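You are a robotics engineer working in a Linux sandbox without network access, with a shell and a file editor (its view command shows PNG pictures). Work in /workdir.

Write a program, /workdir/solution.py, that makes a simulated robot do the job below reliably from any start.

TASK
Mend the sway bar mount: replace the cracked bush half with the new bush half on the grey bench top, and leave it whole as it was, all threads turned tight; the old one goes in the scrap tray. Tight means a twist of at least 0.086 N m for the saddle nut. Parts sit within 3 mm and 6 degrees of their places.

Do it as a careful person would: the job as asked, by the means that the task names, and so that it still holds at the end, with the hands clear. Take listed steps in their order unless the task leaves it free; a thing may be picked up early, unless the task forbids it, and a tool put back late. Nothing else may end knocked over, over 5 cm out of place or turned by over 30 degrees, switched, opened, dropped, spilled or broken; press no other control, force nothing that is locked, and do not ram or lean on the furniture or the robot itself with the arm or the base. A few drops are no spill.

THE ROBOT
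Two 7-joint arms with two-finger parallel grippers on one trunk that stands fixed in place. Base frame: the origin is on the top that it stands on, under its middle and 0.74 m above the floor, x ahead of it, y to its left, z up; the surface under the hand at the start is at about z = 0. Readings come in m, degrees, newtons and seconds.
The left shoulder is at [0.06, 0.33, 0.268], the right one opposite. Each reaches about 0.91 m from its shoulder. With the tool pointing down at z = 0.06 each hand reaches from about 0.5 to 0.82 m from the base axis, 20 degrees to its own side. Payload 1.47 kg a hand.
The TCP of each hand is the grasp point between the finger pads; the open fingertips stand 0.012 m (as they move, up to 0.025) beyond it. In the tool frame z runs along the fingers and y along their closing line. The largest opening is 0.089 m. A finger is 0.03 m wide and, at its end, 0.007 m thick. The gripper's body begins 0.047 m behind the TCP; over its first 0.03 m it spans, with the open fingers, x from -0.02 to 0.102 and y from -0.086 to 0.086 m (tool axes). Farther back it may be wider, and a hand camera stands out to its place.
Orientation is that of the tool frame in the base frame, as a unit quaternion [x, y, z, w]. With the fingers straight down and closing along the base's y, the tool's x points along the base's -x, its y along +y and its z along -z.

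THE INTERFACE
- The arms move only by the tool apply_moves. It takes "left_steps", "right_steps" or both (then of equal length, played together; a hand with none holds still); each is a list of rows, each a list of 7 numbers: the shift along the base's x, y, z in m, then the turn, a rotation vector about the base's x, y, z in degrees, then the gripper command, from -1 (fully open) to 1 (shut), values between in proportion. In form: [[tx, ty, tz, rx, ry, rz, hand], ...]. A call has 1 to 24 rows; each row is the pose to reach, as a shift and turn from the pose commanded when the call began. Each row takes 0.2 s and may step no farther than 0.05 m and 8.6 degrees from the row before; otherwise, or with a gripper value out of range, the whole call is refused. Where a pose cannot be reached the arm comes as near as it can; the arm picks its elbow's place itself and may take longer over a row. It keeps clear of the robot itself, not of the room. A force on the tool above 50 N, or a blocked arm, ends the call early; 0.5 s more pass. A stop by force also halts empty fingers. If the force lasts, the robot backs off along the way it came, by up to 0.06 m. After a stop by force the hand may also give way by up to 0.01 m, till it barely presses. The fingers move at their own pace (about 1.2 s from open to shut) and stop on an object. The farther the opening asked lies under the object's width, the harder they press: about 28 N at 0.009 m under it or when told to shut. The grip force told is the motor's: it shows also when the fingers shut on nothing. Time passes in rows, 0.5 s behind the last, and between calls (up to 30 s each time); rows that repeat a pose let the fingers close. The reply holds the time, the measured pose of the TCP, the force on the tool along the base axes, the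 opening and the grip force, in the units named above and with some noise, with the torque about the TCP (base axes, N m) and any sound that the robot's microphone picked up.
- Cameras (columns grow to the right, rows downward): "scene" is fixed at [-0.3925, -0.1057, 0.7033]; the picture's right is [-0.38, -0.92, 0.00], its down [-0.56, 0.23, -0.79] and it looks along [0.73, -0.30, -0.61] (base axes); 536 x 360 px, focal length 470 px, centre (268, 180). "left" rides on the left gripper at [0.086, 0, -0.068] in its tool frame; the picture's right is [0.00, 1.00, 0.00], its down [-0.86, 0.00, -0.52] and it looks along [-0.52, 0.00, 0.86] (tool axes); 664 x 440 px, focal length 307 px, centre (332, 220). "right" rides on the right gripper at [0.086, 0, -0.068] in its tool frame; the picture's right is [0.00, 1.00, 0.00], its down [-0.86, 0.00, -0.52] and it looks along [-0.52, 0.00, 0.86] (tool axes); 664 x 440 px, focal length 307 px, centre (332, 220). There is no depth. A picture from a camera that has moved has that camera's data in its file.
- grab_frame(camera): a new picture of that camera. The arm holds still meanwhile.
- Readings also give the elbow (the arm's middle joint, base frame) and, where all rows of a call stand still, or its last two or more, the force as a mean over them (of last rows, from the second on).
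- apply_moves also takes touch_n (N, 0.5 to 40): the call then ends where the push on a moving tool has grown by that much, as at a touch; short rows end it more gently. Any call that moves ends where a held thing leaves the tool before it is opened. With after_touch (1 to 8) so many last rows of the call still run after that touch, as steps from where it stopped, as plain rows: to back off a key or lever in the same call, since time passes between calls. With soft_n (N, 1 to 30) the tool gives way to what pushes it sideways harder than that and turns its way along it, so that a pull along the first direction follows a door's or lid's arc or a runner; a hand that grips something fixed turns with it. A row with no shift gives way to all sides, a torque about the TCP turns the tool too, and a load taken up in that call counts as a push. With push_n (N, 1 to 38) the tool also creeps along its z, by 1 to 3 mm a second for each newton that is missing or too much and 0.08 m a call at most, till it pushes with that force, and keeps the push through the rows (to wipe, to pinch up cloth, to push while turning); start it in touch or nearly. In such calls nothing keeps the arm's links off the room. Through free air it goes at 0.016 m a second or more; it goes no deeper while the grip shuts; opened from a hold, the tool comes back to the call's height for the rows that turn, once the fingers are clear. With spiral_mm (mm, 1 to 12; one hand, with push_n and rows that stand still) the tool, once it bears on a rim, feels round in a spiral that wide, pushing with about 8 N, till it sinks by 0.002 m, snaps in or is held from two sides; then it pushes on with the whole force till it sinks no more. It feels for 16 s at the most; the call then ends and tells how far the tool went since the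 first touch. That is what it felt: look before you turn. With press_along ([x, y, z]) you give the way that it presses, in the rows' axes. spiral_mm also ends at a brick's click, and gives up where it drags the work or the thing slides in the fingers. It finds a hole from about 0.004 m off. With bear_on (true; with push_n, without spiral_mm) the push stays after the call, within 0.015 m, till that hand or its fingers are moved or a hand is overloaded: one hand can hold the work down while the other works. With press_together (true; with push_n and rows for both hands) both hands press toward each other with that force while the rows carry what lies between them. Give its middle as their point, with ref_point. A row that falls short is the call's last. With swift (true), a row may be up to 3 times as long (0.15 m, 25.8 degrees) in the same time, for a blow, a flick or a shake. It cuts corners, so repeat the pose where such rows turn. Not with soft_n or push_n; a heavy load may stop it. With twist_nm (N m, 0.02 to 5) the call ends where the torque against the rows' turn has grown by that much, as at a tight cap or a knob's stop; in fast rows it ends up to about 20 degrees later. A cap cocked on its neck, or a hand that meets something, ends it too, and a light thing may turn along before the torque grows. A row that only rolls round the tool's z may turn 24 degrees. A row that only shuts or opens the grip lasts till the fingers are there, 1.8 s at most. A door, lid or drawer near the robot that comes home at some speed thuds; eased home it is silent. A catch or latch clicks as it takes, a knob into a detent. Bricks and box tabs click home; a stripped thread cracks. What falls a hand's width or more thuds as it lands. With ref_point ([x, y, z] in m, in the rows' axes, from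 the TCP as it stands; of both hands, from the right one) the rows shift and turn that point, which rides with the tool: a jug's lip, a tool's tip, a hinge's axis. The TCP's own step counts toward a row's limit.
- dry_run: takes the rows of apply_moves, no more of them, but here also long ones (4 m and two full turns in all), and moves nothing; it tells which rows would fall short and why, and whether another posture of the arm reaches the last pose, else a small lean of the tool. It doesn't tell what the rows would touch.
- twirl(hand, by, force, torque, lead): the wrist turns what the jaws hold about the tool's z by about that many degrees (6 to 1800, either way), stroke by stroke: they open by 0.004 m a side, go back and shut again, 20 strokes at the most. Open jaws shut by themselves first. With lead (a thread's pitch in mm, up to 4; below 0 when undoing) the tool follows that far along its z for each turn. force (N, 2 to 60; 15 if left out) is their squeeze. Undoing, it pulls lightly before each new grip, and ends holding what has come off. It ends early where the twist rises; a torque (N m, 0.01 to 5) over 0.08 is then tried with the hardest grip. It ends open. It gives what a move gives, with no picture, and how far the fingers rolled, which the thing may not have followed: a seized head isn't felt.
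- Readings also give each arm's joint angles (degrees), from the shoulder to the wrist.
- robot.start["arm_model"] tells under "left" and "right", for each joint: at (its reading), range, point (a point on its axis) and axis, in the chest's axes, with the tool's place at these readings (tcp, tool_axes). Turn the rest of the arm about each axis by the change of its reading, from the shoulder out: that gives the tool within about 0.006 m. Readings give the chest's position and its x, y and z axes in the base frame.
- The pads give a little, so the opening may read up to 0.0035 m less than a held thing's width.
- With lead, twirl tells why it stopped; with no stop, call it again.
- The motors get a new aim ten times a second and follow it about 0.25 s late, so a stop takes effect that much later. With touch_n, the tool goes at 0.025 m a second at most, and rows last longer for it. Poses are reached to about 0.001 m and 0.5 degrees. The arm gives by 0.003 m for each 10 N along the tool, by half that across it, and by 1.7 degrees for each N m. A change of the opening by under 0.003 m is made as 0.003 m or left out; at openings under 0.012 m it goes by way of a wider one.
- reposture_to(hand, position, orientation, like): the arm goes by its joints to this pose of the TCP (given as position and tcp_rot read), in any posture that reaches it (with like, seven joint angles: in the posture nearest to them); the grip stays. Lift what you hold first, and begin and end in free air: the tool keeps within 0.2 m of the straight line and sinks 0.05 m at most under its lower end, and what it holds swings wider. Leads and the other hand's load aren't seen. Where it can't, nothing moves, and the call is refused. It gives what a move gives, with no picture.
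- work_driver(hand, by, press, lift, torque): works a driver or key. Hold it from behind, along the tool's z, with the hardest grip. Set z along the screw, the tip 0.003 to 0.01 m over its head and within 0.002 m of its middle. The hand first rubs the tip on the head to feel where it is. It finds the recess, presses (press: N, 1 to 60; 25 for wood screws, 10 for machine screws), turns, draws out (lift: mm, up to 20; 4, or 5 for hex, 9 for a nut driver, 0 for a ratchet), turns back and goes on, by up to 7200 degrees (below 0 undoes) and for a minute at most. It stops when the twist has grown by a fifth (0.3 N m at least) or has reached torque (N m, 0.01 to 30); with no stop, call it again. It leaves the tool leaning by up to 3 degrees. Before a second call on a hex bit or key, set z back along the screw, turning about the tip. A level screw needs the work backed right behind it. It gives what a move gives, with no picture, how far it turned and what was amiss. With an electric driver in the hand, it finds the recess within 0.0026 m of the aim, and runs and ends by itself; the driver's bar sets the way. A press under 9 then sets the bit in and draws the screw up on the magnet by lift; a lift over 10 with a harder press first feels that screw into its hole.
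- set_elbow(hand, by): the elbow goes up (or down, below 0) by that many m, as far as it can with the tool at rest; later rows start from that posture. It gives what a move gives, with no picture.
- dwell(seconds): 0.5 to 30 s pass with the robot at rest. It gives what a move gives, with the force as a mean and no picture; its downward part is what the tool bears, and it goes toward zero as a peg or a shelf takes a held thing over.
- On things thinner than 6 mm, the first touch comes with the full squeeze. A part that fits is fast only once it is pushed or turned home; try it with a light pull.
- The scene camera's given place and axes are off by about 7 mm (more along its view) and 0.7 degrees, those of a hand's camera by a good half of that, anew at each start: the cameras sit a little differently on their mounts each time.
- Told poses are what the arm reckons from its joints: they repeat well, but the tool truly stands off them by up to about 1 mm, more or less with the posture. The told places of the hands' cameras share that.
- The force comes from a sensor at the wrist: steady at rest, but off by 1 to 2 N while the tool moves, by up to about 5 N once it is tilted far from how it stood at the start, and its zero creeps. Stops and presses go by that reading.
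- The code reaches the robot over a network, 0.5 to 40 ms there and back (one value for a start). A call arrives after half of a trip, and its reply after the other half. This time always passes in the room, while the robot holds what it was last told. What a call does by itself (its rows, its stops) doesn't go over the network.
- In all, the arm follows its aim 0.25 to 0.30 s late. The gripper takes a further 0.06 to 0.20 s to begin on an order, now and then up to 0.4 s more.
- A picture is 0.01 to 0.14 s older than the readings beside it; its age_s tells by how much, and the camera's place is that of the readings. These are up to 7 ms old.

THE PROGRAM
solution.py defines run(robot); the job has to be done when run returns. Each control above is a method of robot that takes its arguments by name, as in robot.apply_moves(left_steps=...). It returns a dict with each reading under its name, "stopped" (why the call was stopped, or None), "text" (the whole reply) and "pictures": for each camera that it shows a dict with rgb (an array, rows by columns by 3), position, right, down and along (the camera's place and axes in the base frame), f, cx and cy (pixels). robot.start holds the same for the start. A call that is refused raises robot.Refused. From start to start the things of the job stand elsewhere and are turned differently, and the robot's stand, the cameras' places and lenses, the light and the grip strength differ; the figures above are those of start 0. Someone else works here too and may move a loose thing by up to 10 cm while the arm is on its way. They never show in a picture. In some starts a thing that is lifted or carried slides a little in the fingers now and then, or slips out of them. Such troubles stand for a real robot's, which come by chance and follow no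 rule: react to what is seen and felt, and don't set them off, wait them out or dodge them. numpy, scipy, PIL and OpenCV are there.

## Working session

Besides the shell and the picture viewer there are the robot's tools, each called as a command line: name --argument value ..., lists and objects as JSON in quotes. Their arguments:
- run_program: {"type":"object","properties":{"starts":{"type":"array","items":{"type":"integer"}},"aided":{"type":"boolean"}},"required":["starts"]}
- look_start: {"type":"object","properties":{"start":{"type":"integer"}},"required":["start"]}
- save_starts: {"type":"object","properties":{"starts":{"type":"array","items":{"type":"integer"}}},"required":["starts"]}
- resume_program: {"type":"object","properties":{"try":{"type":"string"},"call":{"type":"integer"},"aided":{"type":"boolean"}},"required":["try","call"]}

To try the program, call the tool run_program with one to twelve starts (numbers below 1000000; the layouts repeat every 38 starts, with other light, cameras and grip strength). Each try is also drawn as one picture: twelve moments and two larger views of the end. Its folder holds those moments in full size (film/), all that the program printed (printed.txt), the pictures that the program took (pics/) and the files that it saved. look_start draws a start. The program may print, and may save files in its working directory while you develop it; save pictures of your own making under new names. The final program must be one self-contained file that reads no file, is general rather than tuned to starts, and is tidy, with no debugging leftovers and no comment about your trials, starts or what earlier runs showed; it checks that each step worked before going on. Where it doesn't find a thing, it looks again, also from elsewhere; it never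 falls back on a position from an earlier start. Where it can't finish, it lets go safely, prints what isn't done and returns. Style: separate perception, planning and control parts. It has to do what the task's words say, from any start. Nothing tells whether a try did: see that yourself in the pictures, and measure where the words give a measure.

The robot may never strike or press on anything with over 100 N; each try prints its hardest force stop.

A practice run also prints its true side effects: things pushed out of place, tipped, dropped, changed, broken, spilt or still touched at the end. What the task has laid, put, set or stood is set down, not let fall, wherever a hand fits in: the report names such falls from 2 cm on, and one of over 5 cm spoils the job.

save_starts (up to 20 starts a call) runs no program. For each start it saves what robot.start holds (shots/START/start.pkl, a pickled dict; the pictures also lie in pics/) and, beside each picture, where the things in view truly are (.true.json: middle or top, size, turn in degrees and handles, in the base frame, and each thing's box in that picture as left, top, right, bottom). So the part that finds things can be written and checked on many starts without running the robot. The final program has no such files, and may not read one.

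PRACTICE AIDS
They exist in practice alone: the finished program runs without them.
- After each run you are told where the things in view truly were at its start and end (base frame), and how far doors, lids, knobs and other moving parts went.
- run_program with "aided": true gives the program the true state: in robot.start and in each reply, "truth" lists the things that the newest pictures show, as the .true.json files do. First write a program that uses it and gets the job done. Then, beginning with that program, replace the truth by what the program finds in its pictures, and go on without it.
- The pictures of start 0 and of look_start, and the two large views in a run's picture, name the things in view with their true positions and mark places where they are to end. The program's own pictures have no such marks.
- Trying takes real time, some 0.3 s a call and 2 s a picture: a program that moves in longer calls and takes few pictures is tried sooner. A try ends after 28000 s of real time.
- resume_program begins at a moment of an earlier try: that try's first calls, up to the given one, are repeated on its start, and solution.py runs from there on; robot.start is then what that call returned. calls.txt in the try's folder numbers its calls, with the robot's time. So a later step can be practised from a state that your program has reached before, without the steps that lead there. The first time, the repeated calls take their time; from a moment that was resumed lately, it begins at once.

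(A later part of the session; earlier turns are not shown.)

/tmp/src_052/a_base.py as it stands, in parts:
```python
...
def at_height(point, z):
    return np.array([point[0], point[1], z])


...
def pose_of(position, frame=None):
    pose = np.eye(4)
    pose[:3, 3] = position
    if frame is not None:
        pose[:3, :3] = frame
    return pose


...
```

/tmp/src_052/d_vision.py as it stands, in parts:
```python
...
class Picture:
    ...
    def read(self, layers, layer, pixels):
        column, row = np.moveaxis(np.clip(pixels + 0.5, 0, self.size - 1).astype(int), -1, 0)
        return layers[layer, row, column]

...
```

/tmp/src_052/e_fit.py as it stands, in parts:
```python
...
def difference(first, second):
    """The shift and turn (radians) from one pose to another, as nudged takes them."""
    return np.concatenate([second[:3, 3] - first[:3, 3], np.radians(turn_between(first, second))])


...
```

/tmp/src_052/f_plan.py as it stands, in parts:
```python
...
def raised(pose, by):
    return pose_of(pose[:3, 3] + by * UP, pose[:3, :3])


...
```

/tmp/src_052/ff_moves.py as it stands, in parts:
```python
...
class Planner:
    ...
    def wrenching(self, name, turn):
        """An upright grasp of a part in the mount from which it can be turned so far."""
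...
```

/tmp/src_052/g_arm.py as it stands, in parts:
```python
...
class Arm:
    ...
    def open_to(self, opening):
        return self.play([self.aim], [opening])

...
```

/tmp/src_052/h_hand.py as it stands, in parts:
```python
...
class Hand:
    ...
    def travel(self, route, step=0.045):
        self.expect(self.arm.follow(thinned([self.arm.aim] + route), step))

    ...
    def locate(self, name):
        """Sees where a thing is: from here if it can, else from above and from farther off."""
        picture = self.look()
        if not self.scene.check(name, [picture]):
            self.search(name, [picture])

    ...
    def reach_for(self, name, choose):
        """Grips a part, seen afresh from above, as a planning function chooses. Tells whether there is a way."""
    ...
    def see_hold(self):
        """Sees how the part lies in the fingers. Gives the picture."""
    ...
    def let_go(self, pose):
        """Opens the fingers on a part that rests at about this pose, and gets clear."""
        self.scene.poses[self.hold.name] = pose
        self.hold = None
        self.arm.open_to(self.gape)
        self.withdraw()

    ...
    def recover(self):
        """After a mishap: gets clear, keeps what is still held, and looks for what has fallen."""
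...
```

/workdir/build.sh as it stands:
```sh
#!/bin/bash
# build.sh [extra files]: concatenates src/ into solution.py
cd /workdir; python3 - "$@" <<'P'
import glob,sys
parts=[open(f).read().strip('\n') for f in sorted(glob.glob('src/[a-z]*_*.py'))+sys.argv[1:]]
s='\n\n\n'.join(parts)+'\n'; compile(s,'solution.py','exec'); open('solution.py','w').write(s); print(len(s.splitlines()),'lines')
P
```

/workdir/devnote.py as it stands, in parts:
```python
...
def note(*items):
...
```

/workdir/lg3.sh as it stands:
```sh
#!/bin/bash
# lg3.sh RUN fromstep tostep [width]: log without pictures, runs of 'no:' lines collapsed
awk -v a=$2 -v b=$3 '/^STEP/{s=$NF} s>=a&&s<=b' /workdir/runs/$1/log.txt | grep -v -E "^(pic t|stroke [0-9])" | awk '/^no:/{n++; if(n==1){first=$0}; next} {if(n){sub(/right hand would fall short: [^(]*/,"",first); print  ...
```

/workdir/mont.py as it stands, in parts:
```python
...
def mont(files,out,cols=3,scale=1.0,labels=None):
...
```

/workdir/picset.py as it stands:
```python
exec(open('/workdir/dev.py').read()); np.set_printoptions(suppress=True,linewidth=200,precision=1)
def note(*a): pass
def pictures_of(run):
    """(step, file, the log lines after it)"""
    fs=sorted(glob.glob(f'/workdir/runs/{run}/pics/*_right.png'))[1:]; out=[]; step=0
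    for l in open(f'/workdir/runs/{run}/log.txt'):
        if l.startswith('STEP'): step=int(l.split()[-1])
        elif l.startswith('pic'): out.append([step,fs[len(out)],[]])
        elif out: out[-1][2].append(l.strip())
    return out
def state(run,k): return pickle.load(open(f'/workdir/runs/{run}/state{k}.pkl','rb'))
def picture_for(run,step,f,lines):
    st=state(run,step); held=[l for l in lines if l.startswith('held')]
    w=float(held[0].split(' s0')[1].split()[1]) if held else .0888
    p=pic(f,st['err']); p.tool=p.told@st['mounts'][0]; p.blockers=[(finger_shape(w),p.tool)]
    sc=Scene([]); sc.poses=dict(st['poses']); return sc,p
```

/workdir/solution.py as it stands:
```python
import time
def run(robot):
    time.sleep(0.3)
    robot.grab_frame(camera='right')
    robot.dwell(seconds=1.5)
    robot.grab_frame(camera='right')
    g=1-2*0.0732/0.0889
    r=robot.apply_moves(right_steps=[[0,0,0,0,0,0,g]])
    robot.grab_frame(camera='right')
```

View /tmp/m.png

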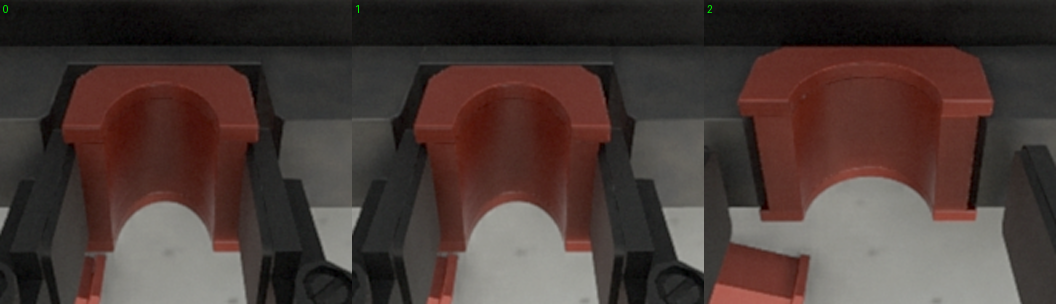

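```bash
cd /workdir
cat > /tmp/exp.py <<'E'
KINDS['new half']=KINDS['new half']._replace(grips=[BY_THE_RIMS])
def _exp(job):
    hand,arm,scene=job.hand,job.arm,job.scene
    name='new half'
    for k in range(48):
        variant=k%3
        try:
            if not hand.reach_for(name,lambda: job.planner.wrenching(name,0)): note('noway'); return
            h=(0.0108,0.0108,0.005)[variant]
            hand.travel([raised(arm.aim,h)],0.004)
            hand.see_hold(); before=scene.poses[name]
            if variant==1:
                for w in (0.044,0.048,0.052,0.056): arm.open_to(w)
            hand.let_go(pose_of(at_height(before[:3,3],0.0287),before[:3,:3]))
            hand.locate(name)
            d=difference(before,scene.poses[name]).reshape(2,3)@before[:3,:3]
            note('KICK',variant,(1000*d[0]).round(1).tolist(),np.degrees(d[1]).round(1).tolist())
        except Mishap as m:
            note('MISHAP',m); hand.recover()
def _steps(job): return [('s',job.survey),('m',job.measure),('e',partial(_exp,job))]
Job.steps=_steps
E
./build.sh devnote.py /tmp/exp.py
```

```text
2262 lines
```

run_program --starts '[0,5]'

```text
start 0: the program ran to its end; ended at 665 s after 623 calls; force stops 0; side effects: none; picture: runs/057_start0/film.png
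truly, at the start (base frame, m): bush half middle [0.204, -0.476, 0.014], turned 85.0 degrees; bar stub middle [0.212, -0.255, 0.048], turned -45.0 degrees; bush half middle [0.212, -0.255, 0.063], turned -45.0 degrees; saddle clamp middle [0.212, -0.255, 0.066], turned -45.0 degrees; saddle nut middle [0.165, -0.208, 0.061], turned -45.0 degrees; saddle nut middle [0.259, -0.301, 0.061], turned -45.0 degrees; cracked bush half middle [0.212, -0.255, 0.034], turned -45.0 degrees; tray top [0.422, -0.352, 0.004], turned 152.0 degrees; leaflet middle [0.404, -0.029, 0.133], turned -42.0 degrees; scrap tray middle [0.422, -0.352, 0.015], turned 152.0 degrees
truly, at the end (base frame, m): bush half middle [0.214, -0.466, 0.014], turned 93.0 degrees; bar stub middle [0.212, -0.255, 0.048], turned -45.0 degrees; bush half middle [0.212, -0.255, 0.063], turned -45.0 degrees; saddle clamp middle [0.212, -0.255, 0.066], turned -45.0 degrees; saddle nut middle [0.165, -0.208, 0.061], turned -45.0 degrees; saddle nut middle [0.259, -0.301, 0.061], turned -45.0 degrees; cracked bush half middle [0.212, -0.255, 0.034], turned -45.0 degrees; tray top [0.422, -0.352, 0.004], turned 152.0 degrees; scrap tray middle [0.422, -0.352, 0.015], turned 152.0 degrees; leaflet middle [0.404, -0.029, 0.133], turned -42.0 degrees
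The mount is mended.

start 5: the program ran to its end; ended at 655 s after 622 calls; force stops 0; side effects: none; picture: runs/057_start5/film.png
truly, at the start (base frame, m): bush half middle [0.222, -0.468, 0.014], turned -131.0 degrees; bar stub middle [0.212, -0.255, 0.048], turned -45.0 degrees; bush half middle [0.212, -0.255, 0.063], turned -45.0 degrees; saddle clamp middle [0.212, -0.255, 0.066], turned -45.0 degrees; saddle nut middle [0.165, -0.208, 0.061], turned -45.0 degrees; saddle nut middle [0.259, -0.301, 0.061], turned -45.0 degrees; cracked bush half middle [0.212, -0.255, 0.034], turned -45.0 degrees; tray top [0.445, -0.399, 0.004], turned -8.0 degrees; leaflet middle [0.268, -0.018, 0.133], turned -47.0 degrees; scrap tray middle [0.445, -0.399, 0.015], turned -8.0 degrees
truly, at the end (base frame, m): bush half middle [0.206, -0.495, 0.014], turned -126.0 degrees; bar stub middle [0.212, -0.255, 0.048], turned -45.0 degrees; bush half middle [0.212, -0.255, 0.063], turned -45.0 degrees; saddle clamp middle [0.212, -0.255, 0.066], turned -45.0 degrees; saddle nut middle [0.259, -0.301, 0.061], turned -45.0 degrees; cracked bush half middle [0.212, -0.255, 0.034], turned -45.0 degrees; tray top [0.445, -0.399, 0.004], turned -8.0 degrees; scrap tray middle [0.445, -0.399, 0.015], turned -8.0 degrees; leaflet middle [0.268, -0.018, 0.133], turned -47.0 degrees
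The mount is mended.
```

```bash
cd /workdir; cp /tmp/sol_053.py /tmp/sol_053_keep.py; for v in 0 1 2; do echo variant $v; grep -h "^KICK $v" runs/057_start*/log.txt | awk '{gsub(/[\[\],]/,""); printf "%s ", $4} END{print ""}'; grep -h "^KICK $v" runs/057_start*/log.txt | awk '{gsub(/[\[\],]/,""); printf "%s ", $8} END{print ""}'; done; grep -h -E "MISHAP|noway" runs/057_start*/log.txt
```

```text
variant 0
-0.1 0.1 0.1 0.2 -0.0 1.0 0.5 0.1 -0.3 -0.0 0.4 0.0 0.2 -0.0 -0.4 0.6 0.7 0.1 -0.5 -0.1 -0.1 -0.3 0.3 0.0 0.2 0.2 0.1 -0.2 0.4 -0.1 -0.4 -0.2 
1.8 -0.2 -0.1 -0.0 -0.2 -0.9 -0.1 0.0 0.3 0.3 -0.0 -0.0 0.5 -0.1 0.9 -0.3 -0.0 0.0 -0.9 1.2 -0.1 0.1 0.1 0.4 0.6 -0.3 0.1 0.4 0.1 -0.1 0.2 0.2 
variant 1
0.7 0.1 -0.1 0.6 1.3 0.5 -0.1 1.1 0.7 0.8 0.1 0.9 0.2 0.7 -0.1 0.7 -0.4 0.5 -0.1 -0.2 0.1 0.7 0.2 -0.2 0.8 -0.5 -0.2 -0.1 0.3 0.2 1.3 -0.9 
0.1 0.4 -0.3 -0.1 -1.3 -0.0 -0.3 -0.1 -0.4 -0.3 -0.4 0.1 -0.2 -0.2 0.1 -0.2 0.2 -0.1 1.4 0.0 0.2 0.2 0.1 -0.1 0.2 1.0 -0.2 0.2 -0.4 0.3 -0.2 0.2 
variant 2
0.4 0.2 0.4 0.7 0.9 0.1 1.0 0.7 0.4 0.3 0.1 0.6 0.2 0.4 0.2 0.4 0.9 -0.3 -0.1 -0.2 -0.1 0.3 0.0 -0.3 -0.2 0.1 0.1 -0.5 -0.5 -0.3 0.2 -0.2 
-0.2 -0.0 -0.2 -0.0 0.1 -0.2 0.1 0.1 -0.0 -0.3 -0.3 -0.1 -0.2 -0.2 -0.1 -0.1 0.1 0.0 -0.1 -0.0 -0.2 -0.0 -0.0 0.2 0.1 -0.1 0.2 0.1 0.0 0.1 0.1 0.0 
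```

```bash
cd /workdir; sed -n 278,296p runs/053_start27/calls.txt; awk '/^STEP/{s=$NF} s==9' runs/053_start27/log.txt | grep -E "^(pic|grip)" | sed -n 10,14p
```

```text
278 486.9 s apply_moves
279 487.7 s apply_moves
280 487.9 s dry_run
281 487.9 s dry_run
282 489.0 s apply_moves
283 489.0 s grab_frame
284 490.8 s apply_moves
285 492.8 s apply_moves
286 494.7 s apply_moves
287 494.8 s dry_run
288 496.5 s apply_moves
289 497.2 s apply_moves
290 498.4 s apply_moves
291 499.8 s apply_moves
292 500.6 s apply_moves
293 501.4 s apply_moves
294 501.6 s dry_run
295 501.6 s dry_run
296 502.8 s apply_moves
pic t=485.9 real=531
pic t=489.0 real=534
grip new half 0.044 27.6 [-0.04, 0.07, 0.19] -47.2368 [0.1354, 0.0428, 0.2678]
pic t=502.8 real=548
grip new half 0.044 27.6 [-0.49, 0.07, 0.4] -47.0812 [0.1721, 0.1631, -0.0029]
```

```bash
cd /workdir; cat > solution.py <<'E'
import numpy as np
def p(l,r): print(l,r['clock'],r['right_position'],r['right_opening'],r['right_finger_force'],r.get('right_mean force',r['right_force']),r['right_wrist_torque'],(r['stopped'] or '')[:40] if 'stopped' in r else '')
def run(robot):
    r=robot.start; p('start',r)
    for k in range(16):
        f=np.linalg.norm(r.get('right_mean force',r['right_force']))
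        if f<38: r=robot.apply_moves(right_steps=[[-0.001,0,0,0,0,0,1]]*2)
        else: r=robot.dwell(seconds=6)
        p(k,r)
        if r.get('stopped'): break
    d=0.1752-r['right_position'][0]
    r=robot.apply_moves(right_steps=[[0,0,0,0,0,0,-0.4]]); p('open',r)
    robot.grab_frame(camera='right')
E
```

```text
(no output)
```

resume_program --try "053_start27" --call 286

```text
start 27: the program ran to its end; ended at 513 s after 18 calls; force stops 0; side effects: none; picture: runs/058_start27/film.png
truly, at the start (base frame, m): bush half middle [0.109, -0.007, 0.014], turned -107.0 degrees; bar stub middle [0.17, 0.17, 0.048], turned -90.0 degrees; bush half middle [0.17, 0.17, 0.063], turned -90.0 degrees; saddle clamp middle [0.17, 0.17, 0.066], turned -90.0 degrees; saddle nut middle [0.17, 0.236, 0.061], turned -90.0 degrees; saddle nut middle [0.17, 0.104, 0.061], turned -90.0 degrees; tray top [0.236, -0.177, 0.004], turned -73.0 degrees; leaflet middle [0.464, 0.248, 0.133], turned -79.0 degrees; scrap tray middle [0.236, -0.177, 0.015], turned -73.0 degrees
truly, at the end (base frame, m): 
start 494.7 [0.1754, 0.1708, 0.047] 0.044 28.3 [-0.04, 0.07, 0.19] [-0.12, -0.63, -0.41] 
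0 495.9 [0.1754, 0.1708, 0.047] 0.044 27.7 [0.7, 0.7, 0.8] [-0.36, -0.48, -0.3] 
1 496.8 [0.1754, 0.1708, 0.047] 0.044 27.8 [2.8, -0.4, 0.3] [0.39, -0.7, -0.02] 
2 497.8 [0.1754, 0.1708, 0.047] 0.044 28.2 [7.6, 2.9, 0.1] [-0.26, 0.5, 0.0] 
3 498.8 [0.1753, 0.1708, 0.047] 0.044 27.8 [8.7, 2.5, 0.4] [-0.28, 0.6, 0.44] 
4 499.8 [0.1753, 0.1708, 0.047] 0.044 27.7 [7.9, 1.0, 0.0] [0.44, -0.75, -0.04] 
5 500.8 [0.1752, 0.1708, 0.047] 0.044 27.6 [10.7, 1.6, 0.4] [0.04, 0.23, 0.44] 
6 501.8 [0.1752, 0.1707, 0.047] 0.044 27.9 [10.6, 2.4, 0.0] [0.22, -0.76, -0.08] 
7 502.7 [0.1752, 0.1707, 0.047] 0.044 27.3 [14.3, 3.0, 0.0] [0.36, 0.06, 0.1] 
8 503.7 [0.1751, 0.1707, 0.047] 0.044 27.8 [16.1, 4.7, -0.2] [-0.26, 0.41, 0.3] 
9 504.7 [0.1751, 0.1707, 0.047] 0.044 27.3 [17.9, 3.4, 0.0] [0.59, 0.33, 0.76] 
10 505.7 [0.1751, 0.1707, 0.047] 0.044 27.9 [16.9, 6.0, 0.2] [-0.48, -0.54, -0.21] 
11 506.7 [0.175, 0.1707, 0.047] 0.044 27.7 [20.3, 3.4, 0.0] [0.61, 0.28, 0.8] 
12 507.6 [0.175, 0.1706, 0.047] 0.044 28.0 [19.4, 6.2, 0.2] [-0.48, -0.56, -0.12] 
13 508.6 [0.1749, 0.1706, 0.047] 0.044 27.7 [21.8, 5.8, 0.0] [-0.06, -0.29, -0.06] 
14 509.6 [0.1749, 0.1706, 0.047] 0.044 27.6 [24.4, 6.1, 0.2] [0.29, -0.03, 0.81] 
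15 510.6 [0.1745, 0.1703, 0.0472] 0.044 27.8 [25.0, 6.9, 0.1] [-0.07, -0.32, -0.01] 
open 512.6 [0.1746, 0.1703, 0.0471] 0.0628 0.1 [0.25, -0.05, 0.13] [0.01, 0.0, -0.01]
```

```bash
cd /workdir; cat > solution.py <<'E'
import numpy as np
def p(l,r): print(l,r['clock'],r['right_position'],r['right_opening'],r['right_finger_force'],r.get('right_mean force',r['right_force']),r['right_wrist_torque'],(r['stopped'] or '')[:40] if 'stopped' in r else '')
def run(robot):
    r=robot.start; p('start',r)
    for k in range(14):
        r=robot.apply_moves(right_steps=[[0,0,0,0,0,0,1]]*24,push_n=36,press_along=[-1,0,0])
        p(k,r)
        if r.get('stopped') or r['right_position'][0]<0.1722: break
    r=robot.apply_moves(right_steps=[[0,0,0,0,0,0,-0.4]]); p('open',r)
    robot.grab_frame(camera='right')
E
```

```text
(no output)
```

resume_program --try "053_start27" --call 286

```text
start 27: the program ran to its end; ended at 540 s after 10 calls; force stops 0; side effects: none; picture: runs/059_start27/film.png
truly, at the start (base frame, m): bush half middle [0.109, -0.007, 0.014], turned -107.0 degrees; bar stub middle [0.17, 0.17, 0.048], turned -90.0 degrees; bush half middle [0.17, 0.17, 0.063], turned -90.0 degrees; saddle clamp middle [0.17, 0.17, 0.066], turned -90.0 degrees; saddle nut middle [0.17, 0.236, 0.061], turned -90.0 degrees; saddle nut middle [0.17, 0.104, 0.061], turned -90.0 degrees; tray top [0.236, -0.177, 0.004], turned -73.0 degrees; leaflet middle [0.464, 0.248, 0.133], turned -79.0 degrees; scrap tray middle [0.236, -0.177, 0.015], turned -73.0 degrees
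truly, at the end (base frame, m): 
start 494.7 [0.1754, 0.1708, 0.047] 0.044 28.3 [-0.04, 0.07, 0.19] [-0.12, -0.63, -0.41] 
0 500.1 [0.1733, 0.1706, 0.047] 0.0412 26.1 [32.47, 9.95, 0.0] [0.1, -0.34, 0.58] 
1 505.5 [0.1735, 0.1706, 0.047] 0.0416 27.1 [35.89, 10.29, -0.31] [-0.37, -0.62, 0.23] 
2 510.9 [0.1733, 0.1705, 0.0471] 0.0416 27.2 [35.98, 9.93, -0.42] [0.2, -0.44, 0.46] 
3 516.3 [0.1732, 0.1704, 0.0472] 0.0416 26.9 [35.89, 9.46, -0.26] [0.03, -0.53, 0.72] 
4 521.6 [0.174, 0.1705, 0.047] 0.0436 27.9 [36.12, 7.98, -0.06] [-0.45, -0.68, 0.31] 
5 527.0 [0.1739, 0.1704, 0.047] 0.0436 28.0 [36.07, 7.89, -0.07] [0.73, -0.18, 0.86] 
6 532.4 [0.1739, 0.1703, 0.0471] 0.044 27.7 [35.99, 7.5, -0.03] [0.09, -0.45, 0.71] 
7 538.3 [0.17, 0.1647, 0.0464] 0.0416 27.4 [35.24, 3.18, -0.05] [-0.25, -0.45, 0.36] 
open 539.9 [0.1695, 0.1647, 0.0459] 0.0616 0.1 [-0.11, -0.07, -0.18] [0.01, -0.03, -0.01]
```

```bash
cd /workdir; cat > /tmp/show.py <<'E'
exec(open('/workdir/picset.py').read())
fs=sum((sorted(glob.glob(f'/workdir/runs/{r}*/pics/*_right.png'))[-int(sys.argv[1]):] for r in sys.argv[2:]),[])
ims=[]
for f in fs:
    im=cv2.imread(f)[...,::-1]
    im=(255*(im/255)**(1/1.5)).astype('u1')
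    ims.append(cv2.resize(im[100:360,190:470],None,fx=1.6,fy=1.6,interpolation=cv2.INTER_CUBIC))
mont(ims,'/tmp/m.png',min(len(ims),4))
E
python3 /tmp/show.py 1 058 059
```

```text
(no output)
```

View /tmp/m.png

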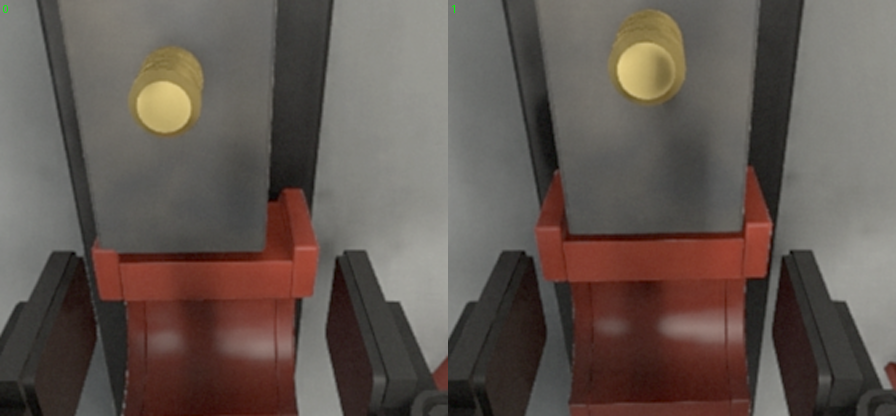

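```bash
cd /workdir; ./lg3.sh 053_start35 6 8 190 | head -90
```

```text
STEP take the upper half off 321.3 6
stand [ 0.17    0.1704 -0.    ] y-90.0 t0.1 e0.69 c0.97 n323 s0.78 [-0.1, 0.2, -0.0, -0.7, 0.2, -0.5]
upper half [0.1702 0.17   0.0486] y89.8 t179.9 e0.85 c0.99 n146 s0.90
grip upper half 0.0581 27.5 [-0.4, -0.6, 0.3] -77.7357 [0.1497, 0.3593, -0.2159]
held upper half [0.286  0.104  0.0246] y160.3 t145.9 e0.30 c0.88 n63 s0.49 0.0399 [-8.1, 0.1, 8.5, 4.1, 600.0, 1.3]
down touch [-0.2, 0.4, 30.3] [-0.7, -0.2, 0.6]
down touch [-0.2, 0.5, 30.2] [-0.4, -0.6, 0.6]
MISHAP something lies on that spot
!! lost stopped in row 16 (right hand): the held thing left the tool; the commanded pose is now the measured one []
J right [0.3512, -0.2051, 0.0377] 30 7 [-1.4, 16.3, 26.3, 133.1, -10.4, 62.6, 2.9]
MISHAP the upper half left the fingers
found upper half [ 0.3167 -0.2397  0.0287] y92.0 t0.0 e0.83 c0.95 n367 s0.87
upper half [ 0.316  -0.2398  0.0286] y92.1 t0.0 e0.88 c0.99 n182 s0.92
grip upper half 0.0459 23.6 [0.1, 0.2, 2.5] -16.9514 [1.3, 0.1, 2.3]
held upper half [ 0.2963 -0.2429  0.0338] y19.9 t83.5 e0.84 c0.91 n84 s0.86 0.0449 [-3.2, -0.0, 3.3, -2.1, -27.6, -2.2]
down touch [0.2, 0.4, -4.7] [-0.5, 0.0, 0.6]
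found upper half [ 0.295  -0.2384  0.0219] y-159.8 t90.0 e0.87 c0.94 n289 s0.89
STEP take the bar off 391.4 7
stand [0.1701 0.1705 0.    ] y-89.9 t0.1 e0.75 c0.82 n396 s0.77 [0.1, 0.0, 0.1, -1.1, -3.0, 1.2]
bar [0.1683 0.1704 0.048 ] y-89.7 t6.9 e0.81 c0.99 n196 s0.87
grip bar 0.0607 28.1 [-0.1, -0.8, 0.8] 12.973 [0.0, -0.7, 0.4]
held bar [0.3031 0.1102 0.0326] y-120.1 t0.2 e0.74 c0.99 n189 s0.82 0.0607 [0.0, -0.1, 0.2, -4.2, -1.7, 0.2]
down touch [-0.3806, -0.0036, 0.0167] [0.2, -0.6, -2.8]
bar [0.3033 0.11   0.0227] y-120.1 t1.1 e0.77 c0.99 n211 s0.84
STEP lay the cracked half in the tray 414.7 8
stand [ 0.17    0.1702 -0.    ] y-90.1 t0.1 e0.76 c0.91 n276 s0.81 [-0.1, -0.2, -0.1, 3.1, 2.3, -2.2]
cracked half [0.1693 0.1698 0.0487] y-90.0 t0.2 e0.87 c1.00 n142 s0.91
grip cracked half 0.0436 28.1 [0.4, -0.8, 0.6] 12.3392 [0.0467, -0.0708, -0.0625]
held cracked half [ 0.2153 -0.0918  0.0685] y-119.9 t0.3 e0.87 c0.99 n138 s0.91 0.0439 [0.6, -0.0, 0.1, -3.7, 2.7, -1.1]
tray [ 0.2089 -0.1017 -0.    ] y105.6 t0.0 e0.03 c0.00 n126 s0.02
held cracked half [ 0.4106 -0.242   0.0385] y179.9 t0.4 e0.82 c0.99 n137 s0.87 0.0439 [0.0, 0.0, -0.1, -2.3, 1.9, 0.9]
down touch [-0.1871, -0.3009, -0.14] [-0.5, -0.6, 0.8]
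cracked half [ 0.4103 -0.2417  0.0286] y179.9 t0.0 e0.86 c1.00 n175 s0.91
tray [ 0.2204 -0.0758 -0.    ] y90.7 t0.0 e0.17 c0.00 n47 s0.09
found tray [0. 0. 0.] y0.0 t0.0 e0.00 c0.00 n0 s0.00
found tray [0. 0. 0.] y0.0 t0.0 e0.00 c0.00 n0 s0.00
found tray [0. 0. 0.] y0.0 t0.0 e0.00 c0.00 n0 s0.00
found tray [ 0.1921 -0.3495 -0.    ] y8.2 t0.0 e0.58 c0.75 n411 s0.64
MISHAP the tray has moved
cracked half [ 0.41   -0.2418  0.0287] y-180.0 t0.0 e0.87 c1.00 n172 s0.91
grip cracked half 0.0304 26.3 [0.4, -0.5, 1.4] -13.9052 [1.0, 0.0, 0.9]
held cracked half [ 0.1926 -0.3494  0.0695] y-179.8 t0.1 e0.79 c0.69 n104 s0.75 0.0304 [0.1, 0.1, -0.1, -1.2, 4.5, -3.4]
tray [ 0.1909 -0.3526 -0.    ] y-172.3 t0.0 e0.39 c0.86 n121 s0.55
held cracked half [ 0.3427 -0.3344  0.039 ] y-179.8 t0.2 e0.81 c0.97 n104 s0.86 0.0304 [0.0, 0.1, -0.1, -1.0, -1.6, -2.4]
down touch [0.314, 0.1431, 0.1285] [-0.5, -0.6, 0.9]
cracked half [ 0.3422 -0.334   0.0289] y180.0 t0.3 e0.85 c1.00 n157 s0.90
tray [ 0.1896 -0.3529 -0.    ] y-172.2 t0.0 e0.67 c0.92 n94 s0.75
MISHAP the tray has moved
cracked half [ 0.3425 -0.3343  0.0289] y180.0 t0.3 e0.84 c1.00 n168 s0.89
grip cracked half 0.0304 26.1 [0.3, -0.6, 1.2] 0.8136 [0.6, -0.4, 0.7]
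held cracked half [ 0.1899 -0.3531  0.0692] y-180.0 t0.4 e0.81 c0.69 n104 s0.77 0.0304 [-0.1, 0.2, -0.1, -1.2, 3.4, -2.2]
tray [ 0.1904 -0.3535 -0.    ] y-172.0 t0.0 e0.35 c0.91 n121 s0.54
held cracked half [ 0.3554 -0.323   0.0386] y-179.9 t0.6 e0.84 c1.00 n104 s0.89 0.0304 [-0.0, 0.0, -0.0, -2.3, -4.7, -1.3]
down touch [0.7, 0.0, 0.1] [0.4, -0.7, 1.3]
cracked half [ 0.3556 -0.3228  0.0288] y180.0 t0.4 e0.82 c1.00 n159 s0.88
tray [ 0.1994 -0.3518 -0.    ] y-172.1 t0.0 e0.58 c0.91 n106 s0.69
MISHAP the tray has moved
8x no: [0.1995, -0.3518, 0.0303] 9 (row 8: joint 2, 4 at its end (1 is at the shoulder); short by 0.018 m and 0.0 degrees; another posture of the arm reaches the last pose)
cracked half [ 0.3552 -0.3228  0.0288] y179.9 t0.4 e0.83 c1.00 n172 s0.89
grip cracked half 0.0304 25.9 [0.6, -0.8, 1.4] -1.5184 [0.5, -0.4, 1.0]
held cracked half [ 0.1996 -0.352   0.0693] y179.8 t0.3 e0.77 c0.72 n103 s0.75 0.0304 [0.2, 0.1, -0.0, 0.2, -1.1, -1.9]
tray [ 0.1951 -0.3523 -0.    ] y-172.0 t0.0 e0.36 c0.92 n121 s0.55
held cracked half [ 0.3497 -0.322   0.0389] y179.8 t0.4 e0.81 c0.98 n103 s0.87 0.0304 [0.0, 0.0, -0.1, -1.0, 2.2, -1.3]
down touch [-0.1578, 0.1158, 0.0601] [0.5, -0.5, 0.6]
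cracked half [ 0.3493 -0.3222  0.0289] y179.8 t0.3 e0.82 c1.00 n159 s0.88
tray [ 0.1927 -0.3526 -0.    ] y-172.7 t0.0 e0.58 c0.96 n100 s0.71
MISHAP the tray has moved
cracked half [ 0.3493 -0.3222  0.0288] y179.7 t0.3 e0.83 c1.00 n172 s0.88
grip cracked half 0.0304 25.2 [0.4, -0.7, 1.9] -1.8228 [0.7, -0.2, 0.7]
held cracked half [ 0.1931 -0.3529  0.0689] y-179.9 t0.8 e0.76 c0.71 n103 s0.74 0.0304 [0.3, 0.0, -0.1, -1.4, 8.4, 0.1]
tray [ 0.1906 -0.3532 -0.    ] y-172.5 t0.0 e0.39 c0.91 n121 s0.57
down touch [-0.2041, -0.2487, 0.0632] [0.1, -0.2, 1.4]
cracked half [ 0.1921 -0.3527  0.0328] y-180.0 t0.3 e0.82 c0.78 n168 s0.81
```

```bash
cd /workdir; ./lg3.sh 053_start35 9 15 170 | grep -v -E "^(stand|down|stroke|slide)" | head -120
```

```text
STEP fit the new half 547.6 9
5x no: [0.1701, 0.1701, 0.0616] -78 (row 21: joint 1 at its end (1 is at the shoulder); short by 0.076 m and 0.0 degrees; another posture of the arm reaches the last pose
new half [ 0.0084 -0.1158  0.0285] y118.2 t0.0 e0.88 c1.00 n186 s0.92
grip new half 0.0403 25.9 [0.2, -2.1, 3.9] 104.6172 [0.1, 0.4, 2.1]
held new half [0.1703 0.1704 0.097 ] y-90.2 t0.6 e0.87 c0.93 n124 s0.89 0.0403 [-0.1, 0.0, 5.0, -2.1, -9.3, -0.8]
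held new half [ 0.2304 -0.0244  0.038 ] y-40.2 t0.2 e0.88 c0.97 n125 s0.91 0.0403 [0.0, 0.0, 0.0, -2.4, -3.0, -0.6]
new half [ 0.2303 -0.0238  0.0286] y-40.3 t0.0 e0.92 c0.99 n186 s0.94
MISHAP the new half has slid in the fingers
new half [ 0.23   -0.0237  0.0285] y-40.2 t0.0 e0.90 c0.99 n186 s0.93
grip new half 0.0403 25.0 [0.1, -2.2, 3.6] -11.1387 [0.4, -0.2, 1.7]
held new half [0.1709 0.169  0.1025] y-90.2 t0.1 e0.85 c0.90 n124 s0.87 0.0403 [0.8, 0.0, -0.0, -1.0, 3.4, 0.2]
held new half [0.1705 0.17   0.0596] y-90.2 t0.2 e0.87 c0.90 n124 s0.88 0.0403 [0.1262, -0.0194, -0.0646, -0.1847, 0.3996, -0.3537]
in line [0.7, 0.6, 10.9] [0.2953, 0.1071, -0.222]
held new half [0.1695 0.1706 0.0597] y-90.2 t0.3 e0.87 c0.90 n124 s0.88 0.0403 [0.0177, 0.0038, -0.0514, 0.0692, 0.375, -0.0138]
in line [-0.2, 0.0, 10.8] [-0.1241, -0.196, -0.2537]
measured new half [0.1691 0.1711 0.049 ] y-90.1 t0.6 e0.88 c1.00 n327 s0.92 [-1.0, -0.8, 0.1] [0.4038, 0.3849, -0.0467]
STEP fit the bar 609.5 10
bar [0.3034 0.11   0.0226] y-120.1 t1.1 e0.79 c0.99 n212 s0.86
grip bar 0.0607 28.0 [-0.1, -1.8, 2.0] -1.2228 [-0.5, -0.9, 0.5]
held bar [0.1699 0.1691 0.0936] y-90.2 t0.4 e0.79 c0.98 n187 s0.85 0.0607 [-0.0, -0.1, 0.2, -3.5, 3.0, -3.6]
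measured bar [0.1698 0.1703 0.047 ] y-90.0 t3.7 e0.82 c0.97 n465 s0.87 [-0.4, -0.2, -1.4] [-0.1, 3.5, 0.0]
STEP fit the upper half 636.8 11
posture elbow right elbow right [75.7, -29.7, -72.1, 94.6, 151.8, -94.7, -86.3]
4x no: [0.3366, -0.2569, 0.0264] -5 (row 13: joint 1, 6 at its end (1 is at the shoulder); short by 0.004 m and 9.0 degrees; another posture of the arm reaches the last p
upper half [ 0.2948 -0.238   0.0217] y20.0 t90.0 e0.86 c1.00 n176 s0.91
grip upper half 0.0459 24.1 [0.3, -1.6, 2.6] -26.644 [-0.0, -0.3, 2.0]
6x no: [0.3351, -0.27, 0.0264] -2 (row 4: joint 1, 6 at its end (1 is at the shoulder); short by 0.004 m and 8.0 degrees; another posture of the arm reaches the last pose
MISHAP there is no way to a free spot for the upper half
found upper half [ 0.2946 -0.2388  0.0219] y-159.5 t90.0 e0.83 c0.93 n296 s0.86
4x no: [0.3362, -0.2573, 0.0264] -5 (row 8: joint 1, 6 at its end (1 is at the shoulder); short by 0.004 m and 9.0 degrees; another posture of the arm reaches the last po
upper half [ 0.2947 -0.2385  0.0217] y20.4 t90.0 e0.83 c1.00 n176 s0.89
grip upper half 0.0455 24.4 [0.4, -1.5, 3.5] -26.1962 [0.5, -0.3, 2.1]
6x no: [0.3351, -0.2704, 0.0264] -2 (row 4: joint 1, 6 at its end (1 is at the shoulder); short by 0.003 m and 8.0 degrees; another posture of the arm reaches the last po
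MISHAP there is no way to a free spot for the upper half
found upper half [ 0.2942 -0.2379  0.0219] y-159.7 t90.0 e0.85 c0.91 n297 s0.87
8x no: [0.3358, -0.2714, 0.0264] -2 (row 8: joint 1, 6 at its end (1 is at the shoulder); short by 0.003 m and 8.0 degrees; another posture of the arm reaches the last po
upper half [ 0.2946 -0.2381  0.0218] y20.4 t90.0 e0.82 c0.91 n177 s0.85
grip upper half 0.0459 22.2 [-0.1, -0.9, 4.1] -27.7626 [0.7, 1.0, 2.1]
held upper half [ 0.3139 -0.2599  0.0261] y119.9 t92.5 e0.73 c0.94 n136 s0.80 0.0449 [-4.2, 0.1, 5.5, -0.3, 46.5, 2.1]
upper half [ 0.3199 -0.2569  0.0218] y120.3 t90.0 e0.87 c0.96 n178 s0.90
4x no: [0.3403, -0.2564, 0.0264] -5 (row 9: joint 1, 6 at its end (1 is at the shoulder); short by 0.004 m and 12.0 degrees; another posture of the arm reaches the last p
upper half [ 0.3197 -0.2568  0.0216] y119.9 t90.0 e0.80 c1.00 n176 s0.87
grip upper half 0.0465 21.9 [0.2, -1.0, 3.2] 73.1043 [0.9, 0.8, 1.9]
6x no: [0.339, -0.2549, 0.0264] -5 (row 5: joint 1, 6 at its end (1 is at the shoulder); short by 0.012 m and 13.0 degrees; another posture of the arm reaches the last po
MISHAP there is no way to a free spot for the upper half
found upper half [ 0.3195 -0.2561  0.022 ] y-60.3 t90.0 e0.84 c0.88 n309 s0.85
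4x no: [0.34, -0.2557, 0.0264] -5 (row 9: joint 1, 6 at its end (1 is at the shoulder); short by 0.004 m and 12.0 degrees; another posture of the arm reaches the last pos
upper half [ 0.3191 -0.2571  0.0219] y120.3 t90.0 e0.86 c1.00 n176 s0.91
grip upper half 0.0452 24.9 [0.2, -0.7, 3.5] 73.4897 [-0.2, 0.1, 1.9]
3x no: [0.3382, -0.2551, 0.0264] -5 (row 5: joint 1, 6 at its end (1 is at the shoulder); short by 0.011 m and 13.0 degrees; another posture of the arm reaches the last p
held upper half [ 0.4502 -0.2939  0.0161] y39.9 t174.8 e0.72 c0.97 n113 s0.81 0.0449 [0.3, 0.6, -0.1, 2.0, 1.4, 6.7]
found upper half [ 4.492e-01 -2.920e-01 -1.000e-04] y-140.0 t180.0 e0.85 c0.83 n339 s0.85
posture plain plain [-29.3, -29.4, -0.6, 119.3, -0.1, 90.1, 0.2]
upper half [ 4.495e-01 -2.922e-01 -2.000e-04] y40.2 t180.0 e0.89 c0.98 n176 s0.92
grip upper half 0.0403 24.6 [-0.3, -1.2, 3.1] -55.3608 [0.4, 0.3, 1.7]
held upper half [0.17   0.1698 0.0814] y90.0 t179.9 e0.81 c0.58 n125 s0.73 0.0403 [0.5, 0.0, -0.1, 1.2, -1.5, -1.6]
measured upper half [0.1692 0.1703 0.0466] y90.1 t177.9 e0.84 c1.00 n292 s0.89 [-0.2, -0.8, -2.2] [0.0, -2.1, 0.1]
STEP fit the clamp 800.5 12
clamp [ 0.3649 -0.1003 -0.    ] y-60.1 t0.1 e0.89 c1.00 n309 s0.93
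grip clamp 0.0693 27.6 [0.0, -1.7, 1.0] -7.0783 [0.2, 0.7, 0.5]
held clamp [0.1712 0.171  0.0864] y-89.9 t0.3 e0.85 c0.94 n273 s0.88 0.0693 [-0.3, -0.1, -0.2, 4.0, 0.4, 4.5]
measured clamp [0.1703 0.1714 0.0495] y-90.0 t0.1 e0.89 c0.98 n451 s0.92 [-1.5, 0.0, 0.2] [0.0941, -0.0688, 0.06]
STEP tighten the first nut 830.0 13
96x no: [0.1702, 0.2358, 0.0831] -19 (row 15: the arm would meet the other arm; short by 0.019 m and 3.0 degrees; no clear posture reaches the last pose from here; it doe
first nut [ 0.2599  0.0568 -0.    ] y0.6 t0.0 e0.81 c0.81 n128 s0.81
grip first nut 0.0168 27.8 [0.4, -1.7, 0.6] 27.8983 [-0.4204, 0.1565, 0.5799]
held first nut [0.2593 0.056  0.0104] y-19.9 t0.2 e0.74 c0.74 n72 s0.74 0.0168 [-0.8, 0.0, -0.0, -0.3, 0.8, 1.0]
first nut [ 0.2597  0.0583 -0.    ] y-20.1 t0.0 e0.79 c0.79 n127 s0.79
2x no: [0.1702, 0.2358, 0.0831] -19 (row 11: the arm would meet the other arm; short by 0.018 m and 4.0 degrees; another posture of the arm reaches the last pose)
first nut [ 0.2599  0.0583 -0.    ] y-19.3 t0.0 e0.79 c0.79 n126 s0.79
grip first nut 0.0168 27.8 [0.0, -1.3, 0.6] 7.9443 [0.1, -0.3, -0.6]
2x no: [0.1704, 0.2356, 0.0824] -19 (row 9: the arm would meet the other arm; short by 0.018 m and 4.0 degrees; another posture of the arm reaches the last pose)
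held first nut [0.1703 0.2352 0.0854] y-30.4 t0.2 e0.74 c0.74 n71 s0.74 0.0168 [-0.3, 0.1, 0.0, -0.4, 0.6, 3.3]
pull 2.1 -3.47
twists -0.02 [0.0, 0.0, 0.12, 0.14, 0.19, 0.26]
first nut [0.1701 0.2344 0.053 ] y-114.7 t0.2 e0.47 c0.47 n113 s0.47
!! blocked stopped in row 6 (left hand): the arm was blocked (arm near the other arm); the commanded pose is now the measured one []
J right [0.1697, 0.2346, 0.1659] 0 -24 [32.5, 37.6, 59.5, 95.3, -34.5, 67.2, 45.6]
MISHAP a move ended as blocked
4x no: [0.1706, 0.2336, 0.0826] -112 (row 1: the arm would meet the other arm; short by 0.08 m and 38.0 degrees; another posture of the arm reaches the last pose)
posture elbow left elbow left [-133.4, -26.6, 73.3, 94.4, -154.4, -93.2, 89.5]
MISHAP the first nut is out of reach
20x no: [0.1706, 0.2336, 0.0826] 8 (row 19: the arm would meet the other arm; short by 0.05 m and 7.0 degrees; no clear posture reaches the last pose from here; it does w
posture elbow right elbow right [76.1, -30.5, -71.6, 94.7, 151.1, -95.1, -85.6]
MISHAP the first nut is out of reach
20x no: [0.1706, 0.2336, 0.0826] -52 (row 14: joint 1 at its end (1 is at the shoulder); short by 0.004 m and 1.0 degrees; another posture of the arm reaches the last pos
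posture plain plain [-30.3, -29.6, 0.2, 119.5, 0.1, 89.9, -0.4]
MISHAP the first nut is out of reach
20x no: [0.1706, 0.2336, 0.0826] -112 (row 19: the arm would meet the robot's body; short by 0.002 m and 50.0 degrees; another posture of the arm reaches the last pose)
posture elbow left plain [-30.4, -29.2, 0.2, 119.2, 0.3, 90.4, 0.3]
posture plain plain [-30.3, -29.6, 0.2, 119.6, 0.1, 89.9, -0.1]
posture elbow left elbow left [-133.7, -26.4, 74.0, 94.2, -154.7, -93.3, 90.2]
MISHAP the first nut is out of reach
20x no: [0.1706, 0.2336, 0.0826] 8 (row 18: the arm would meet the other arm; short by 0.05 m and 7.0 degrees; no clear posture reaches the last pose from here; it does w
posture elbow right elbow right [75.6, -29.9, -71.9, 94.7, 151.7, -94.7, -86.3]
MISHAP the first nut is out of reach
20x no: [0.1706, 0.2336, 0.0826] -52 (row 13: joint 1 at its end (1 is at the shoulder); short by 0.038 m and 10.0 degrees; another posture of the arm reaches the last po
posture plain plain [-29.0, -29.4, -0.8, 119.4, -0.4, 90.0, 0.6]
MISHAP the first nut is out of reach
20x no: [0.1706, 0.2336, 0.0826] -112 (row 18: the arm would meet the robot's body; short by 0.001 m and 49.0 degrees; another posture of the arm reaches the last pose)
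posture elbow left elbow left [-133.5, -26.5, 73.8, 94.2, -154.7, -93.2, 90.1]
MISHAP the first nut is out of reach
20x no: [0.1706, 0.2336, 0.0826] 8 (row 20: the arm would meet the other arm; short by 0.052 m and 7.0 degrees; no clear posture reaches the last pose from here; it does 
posture elbow right elbow left [-134.0, -26.4, 74.2, 94.0, -154.7, -93.6, 90.0]
posture plain plain [-30.1, -29.7, 0.2, 119.6, 0.0, 90.0, -0.2]
posture elbow right elbow right [75.3, -29.7, -71.8, 94.7, 151.8, -94.5, -86.6]
MISHAP the first nut is out of reach
20x no: [0.1706, 0.2336, 0.0826] -52 (row 12: joint 1 at its end (1 is at the shoulder); short by 0.006 m and 1.0 degrees; another posture of the arm reaches the last pos
posture plain plain [-28.9, -29.4, -0.8, 119.3, -0.4, 90.2, 0.4]
MISHAP the first nut is out of reach
```

```bash
cd /workdir; cat > /tmp/a.py <<'E'
exec(open('/workdir/picset.py').read())
fs=[(s,f,l) for s,f,l in pictures_of('053_start35') if s==6]
ims=[]
for s,f,l in fs[:3]+fs[4:6]:
    print(f[-14:],[x[:90] for x in l][:2])
    im=cv2.imread(f)[...,::-1]
    ims.append((255*(im/255)**(1/1.4)).astype('u1'))
mont([ims[0],ims[1],ims[2],ims[4]],'/tmp/m.png',2)
E
python3 /tmp/a.py
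```

```text
/175_right.png ['stand [ 0.17    0.1704 -0.    ] y-90.0 t0.1 e0.69 c0.97 n323 s0.78 [-0.1, 0.2, -0.0, -0.7,', 'upper half [0.1702 0.17   0.0486] y89.8 t179.9 e0.85 c0.99 n146 s0.90']
/183_right.png ['held upper half [0.286  0.104  0.0246] y160.3 t145.9 e0.30 c0.88 n63 s0.49 0.0399 [-8.1, 0', 'down touch [-0.2, 0.4, 30.3] [-0.7, -0.2, 0.6]']
/198_right.png []
/205_right.png ['upper half [ 0.316  -0.2398  0.0286] y92.1 t0.0 e0.88 c0.99 n182 s0.92', 'grip upper half 0.0459 23.6 [0.1, 0.2, 2.5] -16.9514 [1.3, 0.1, 2.3]']
/213_right.png ['held upper half [ 0.2963 -0.2429  0.0338] y19.9 t83.5 e0.84 c0.91 n84 s0.86 0.0449 [-3.2, ', 'down touch [0.2, 0.4, -4.7] [-0.5, 0.0, 0.6]']
```

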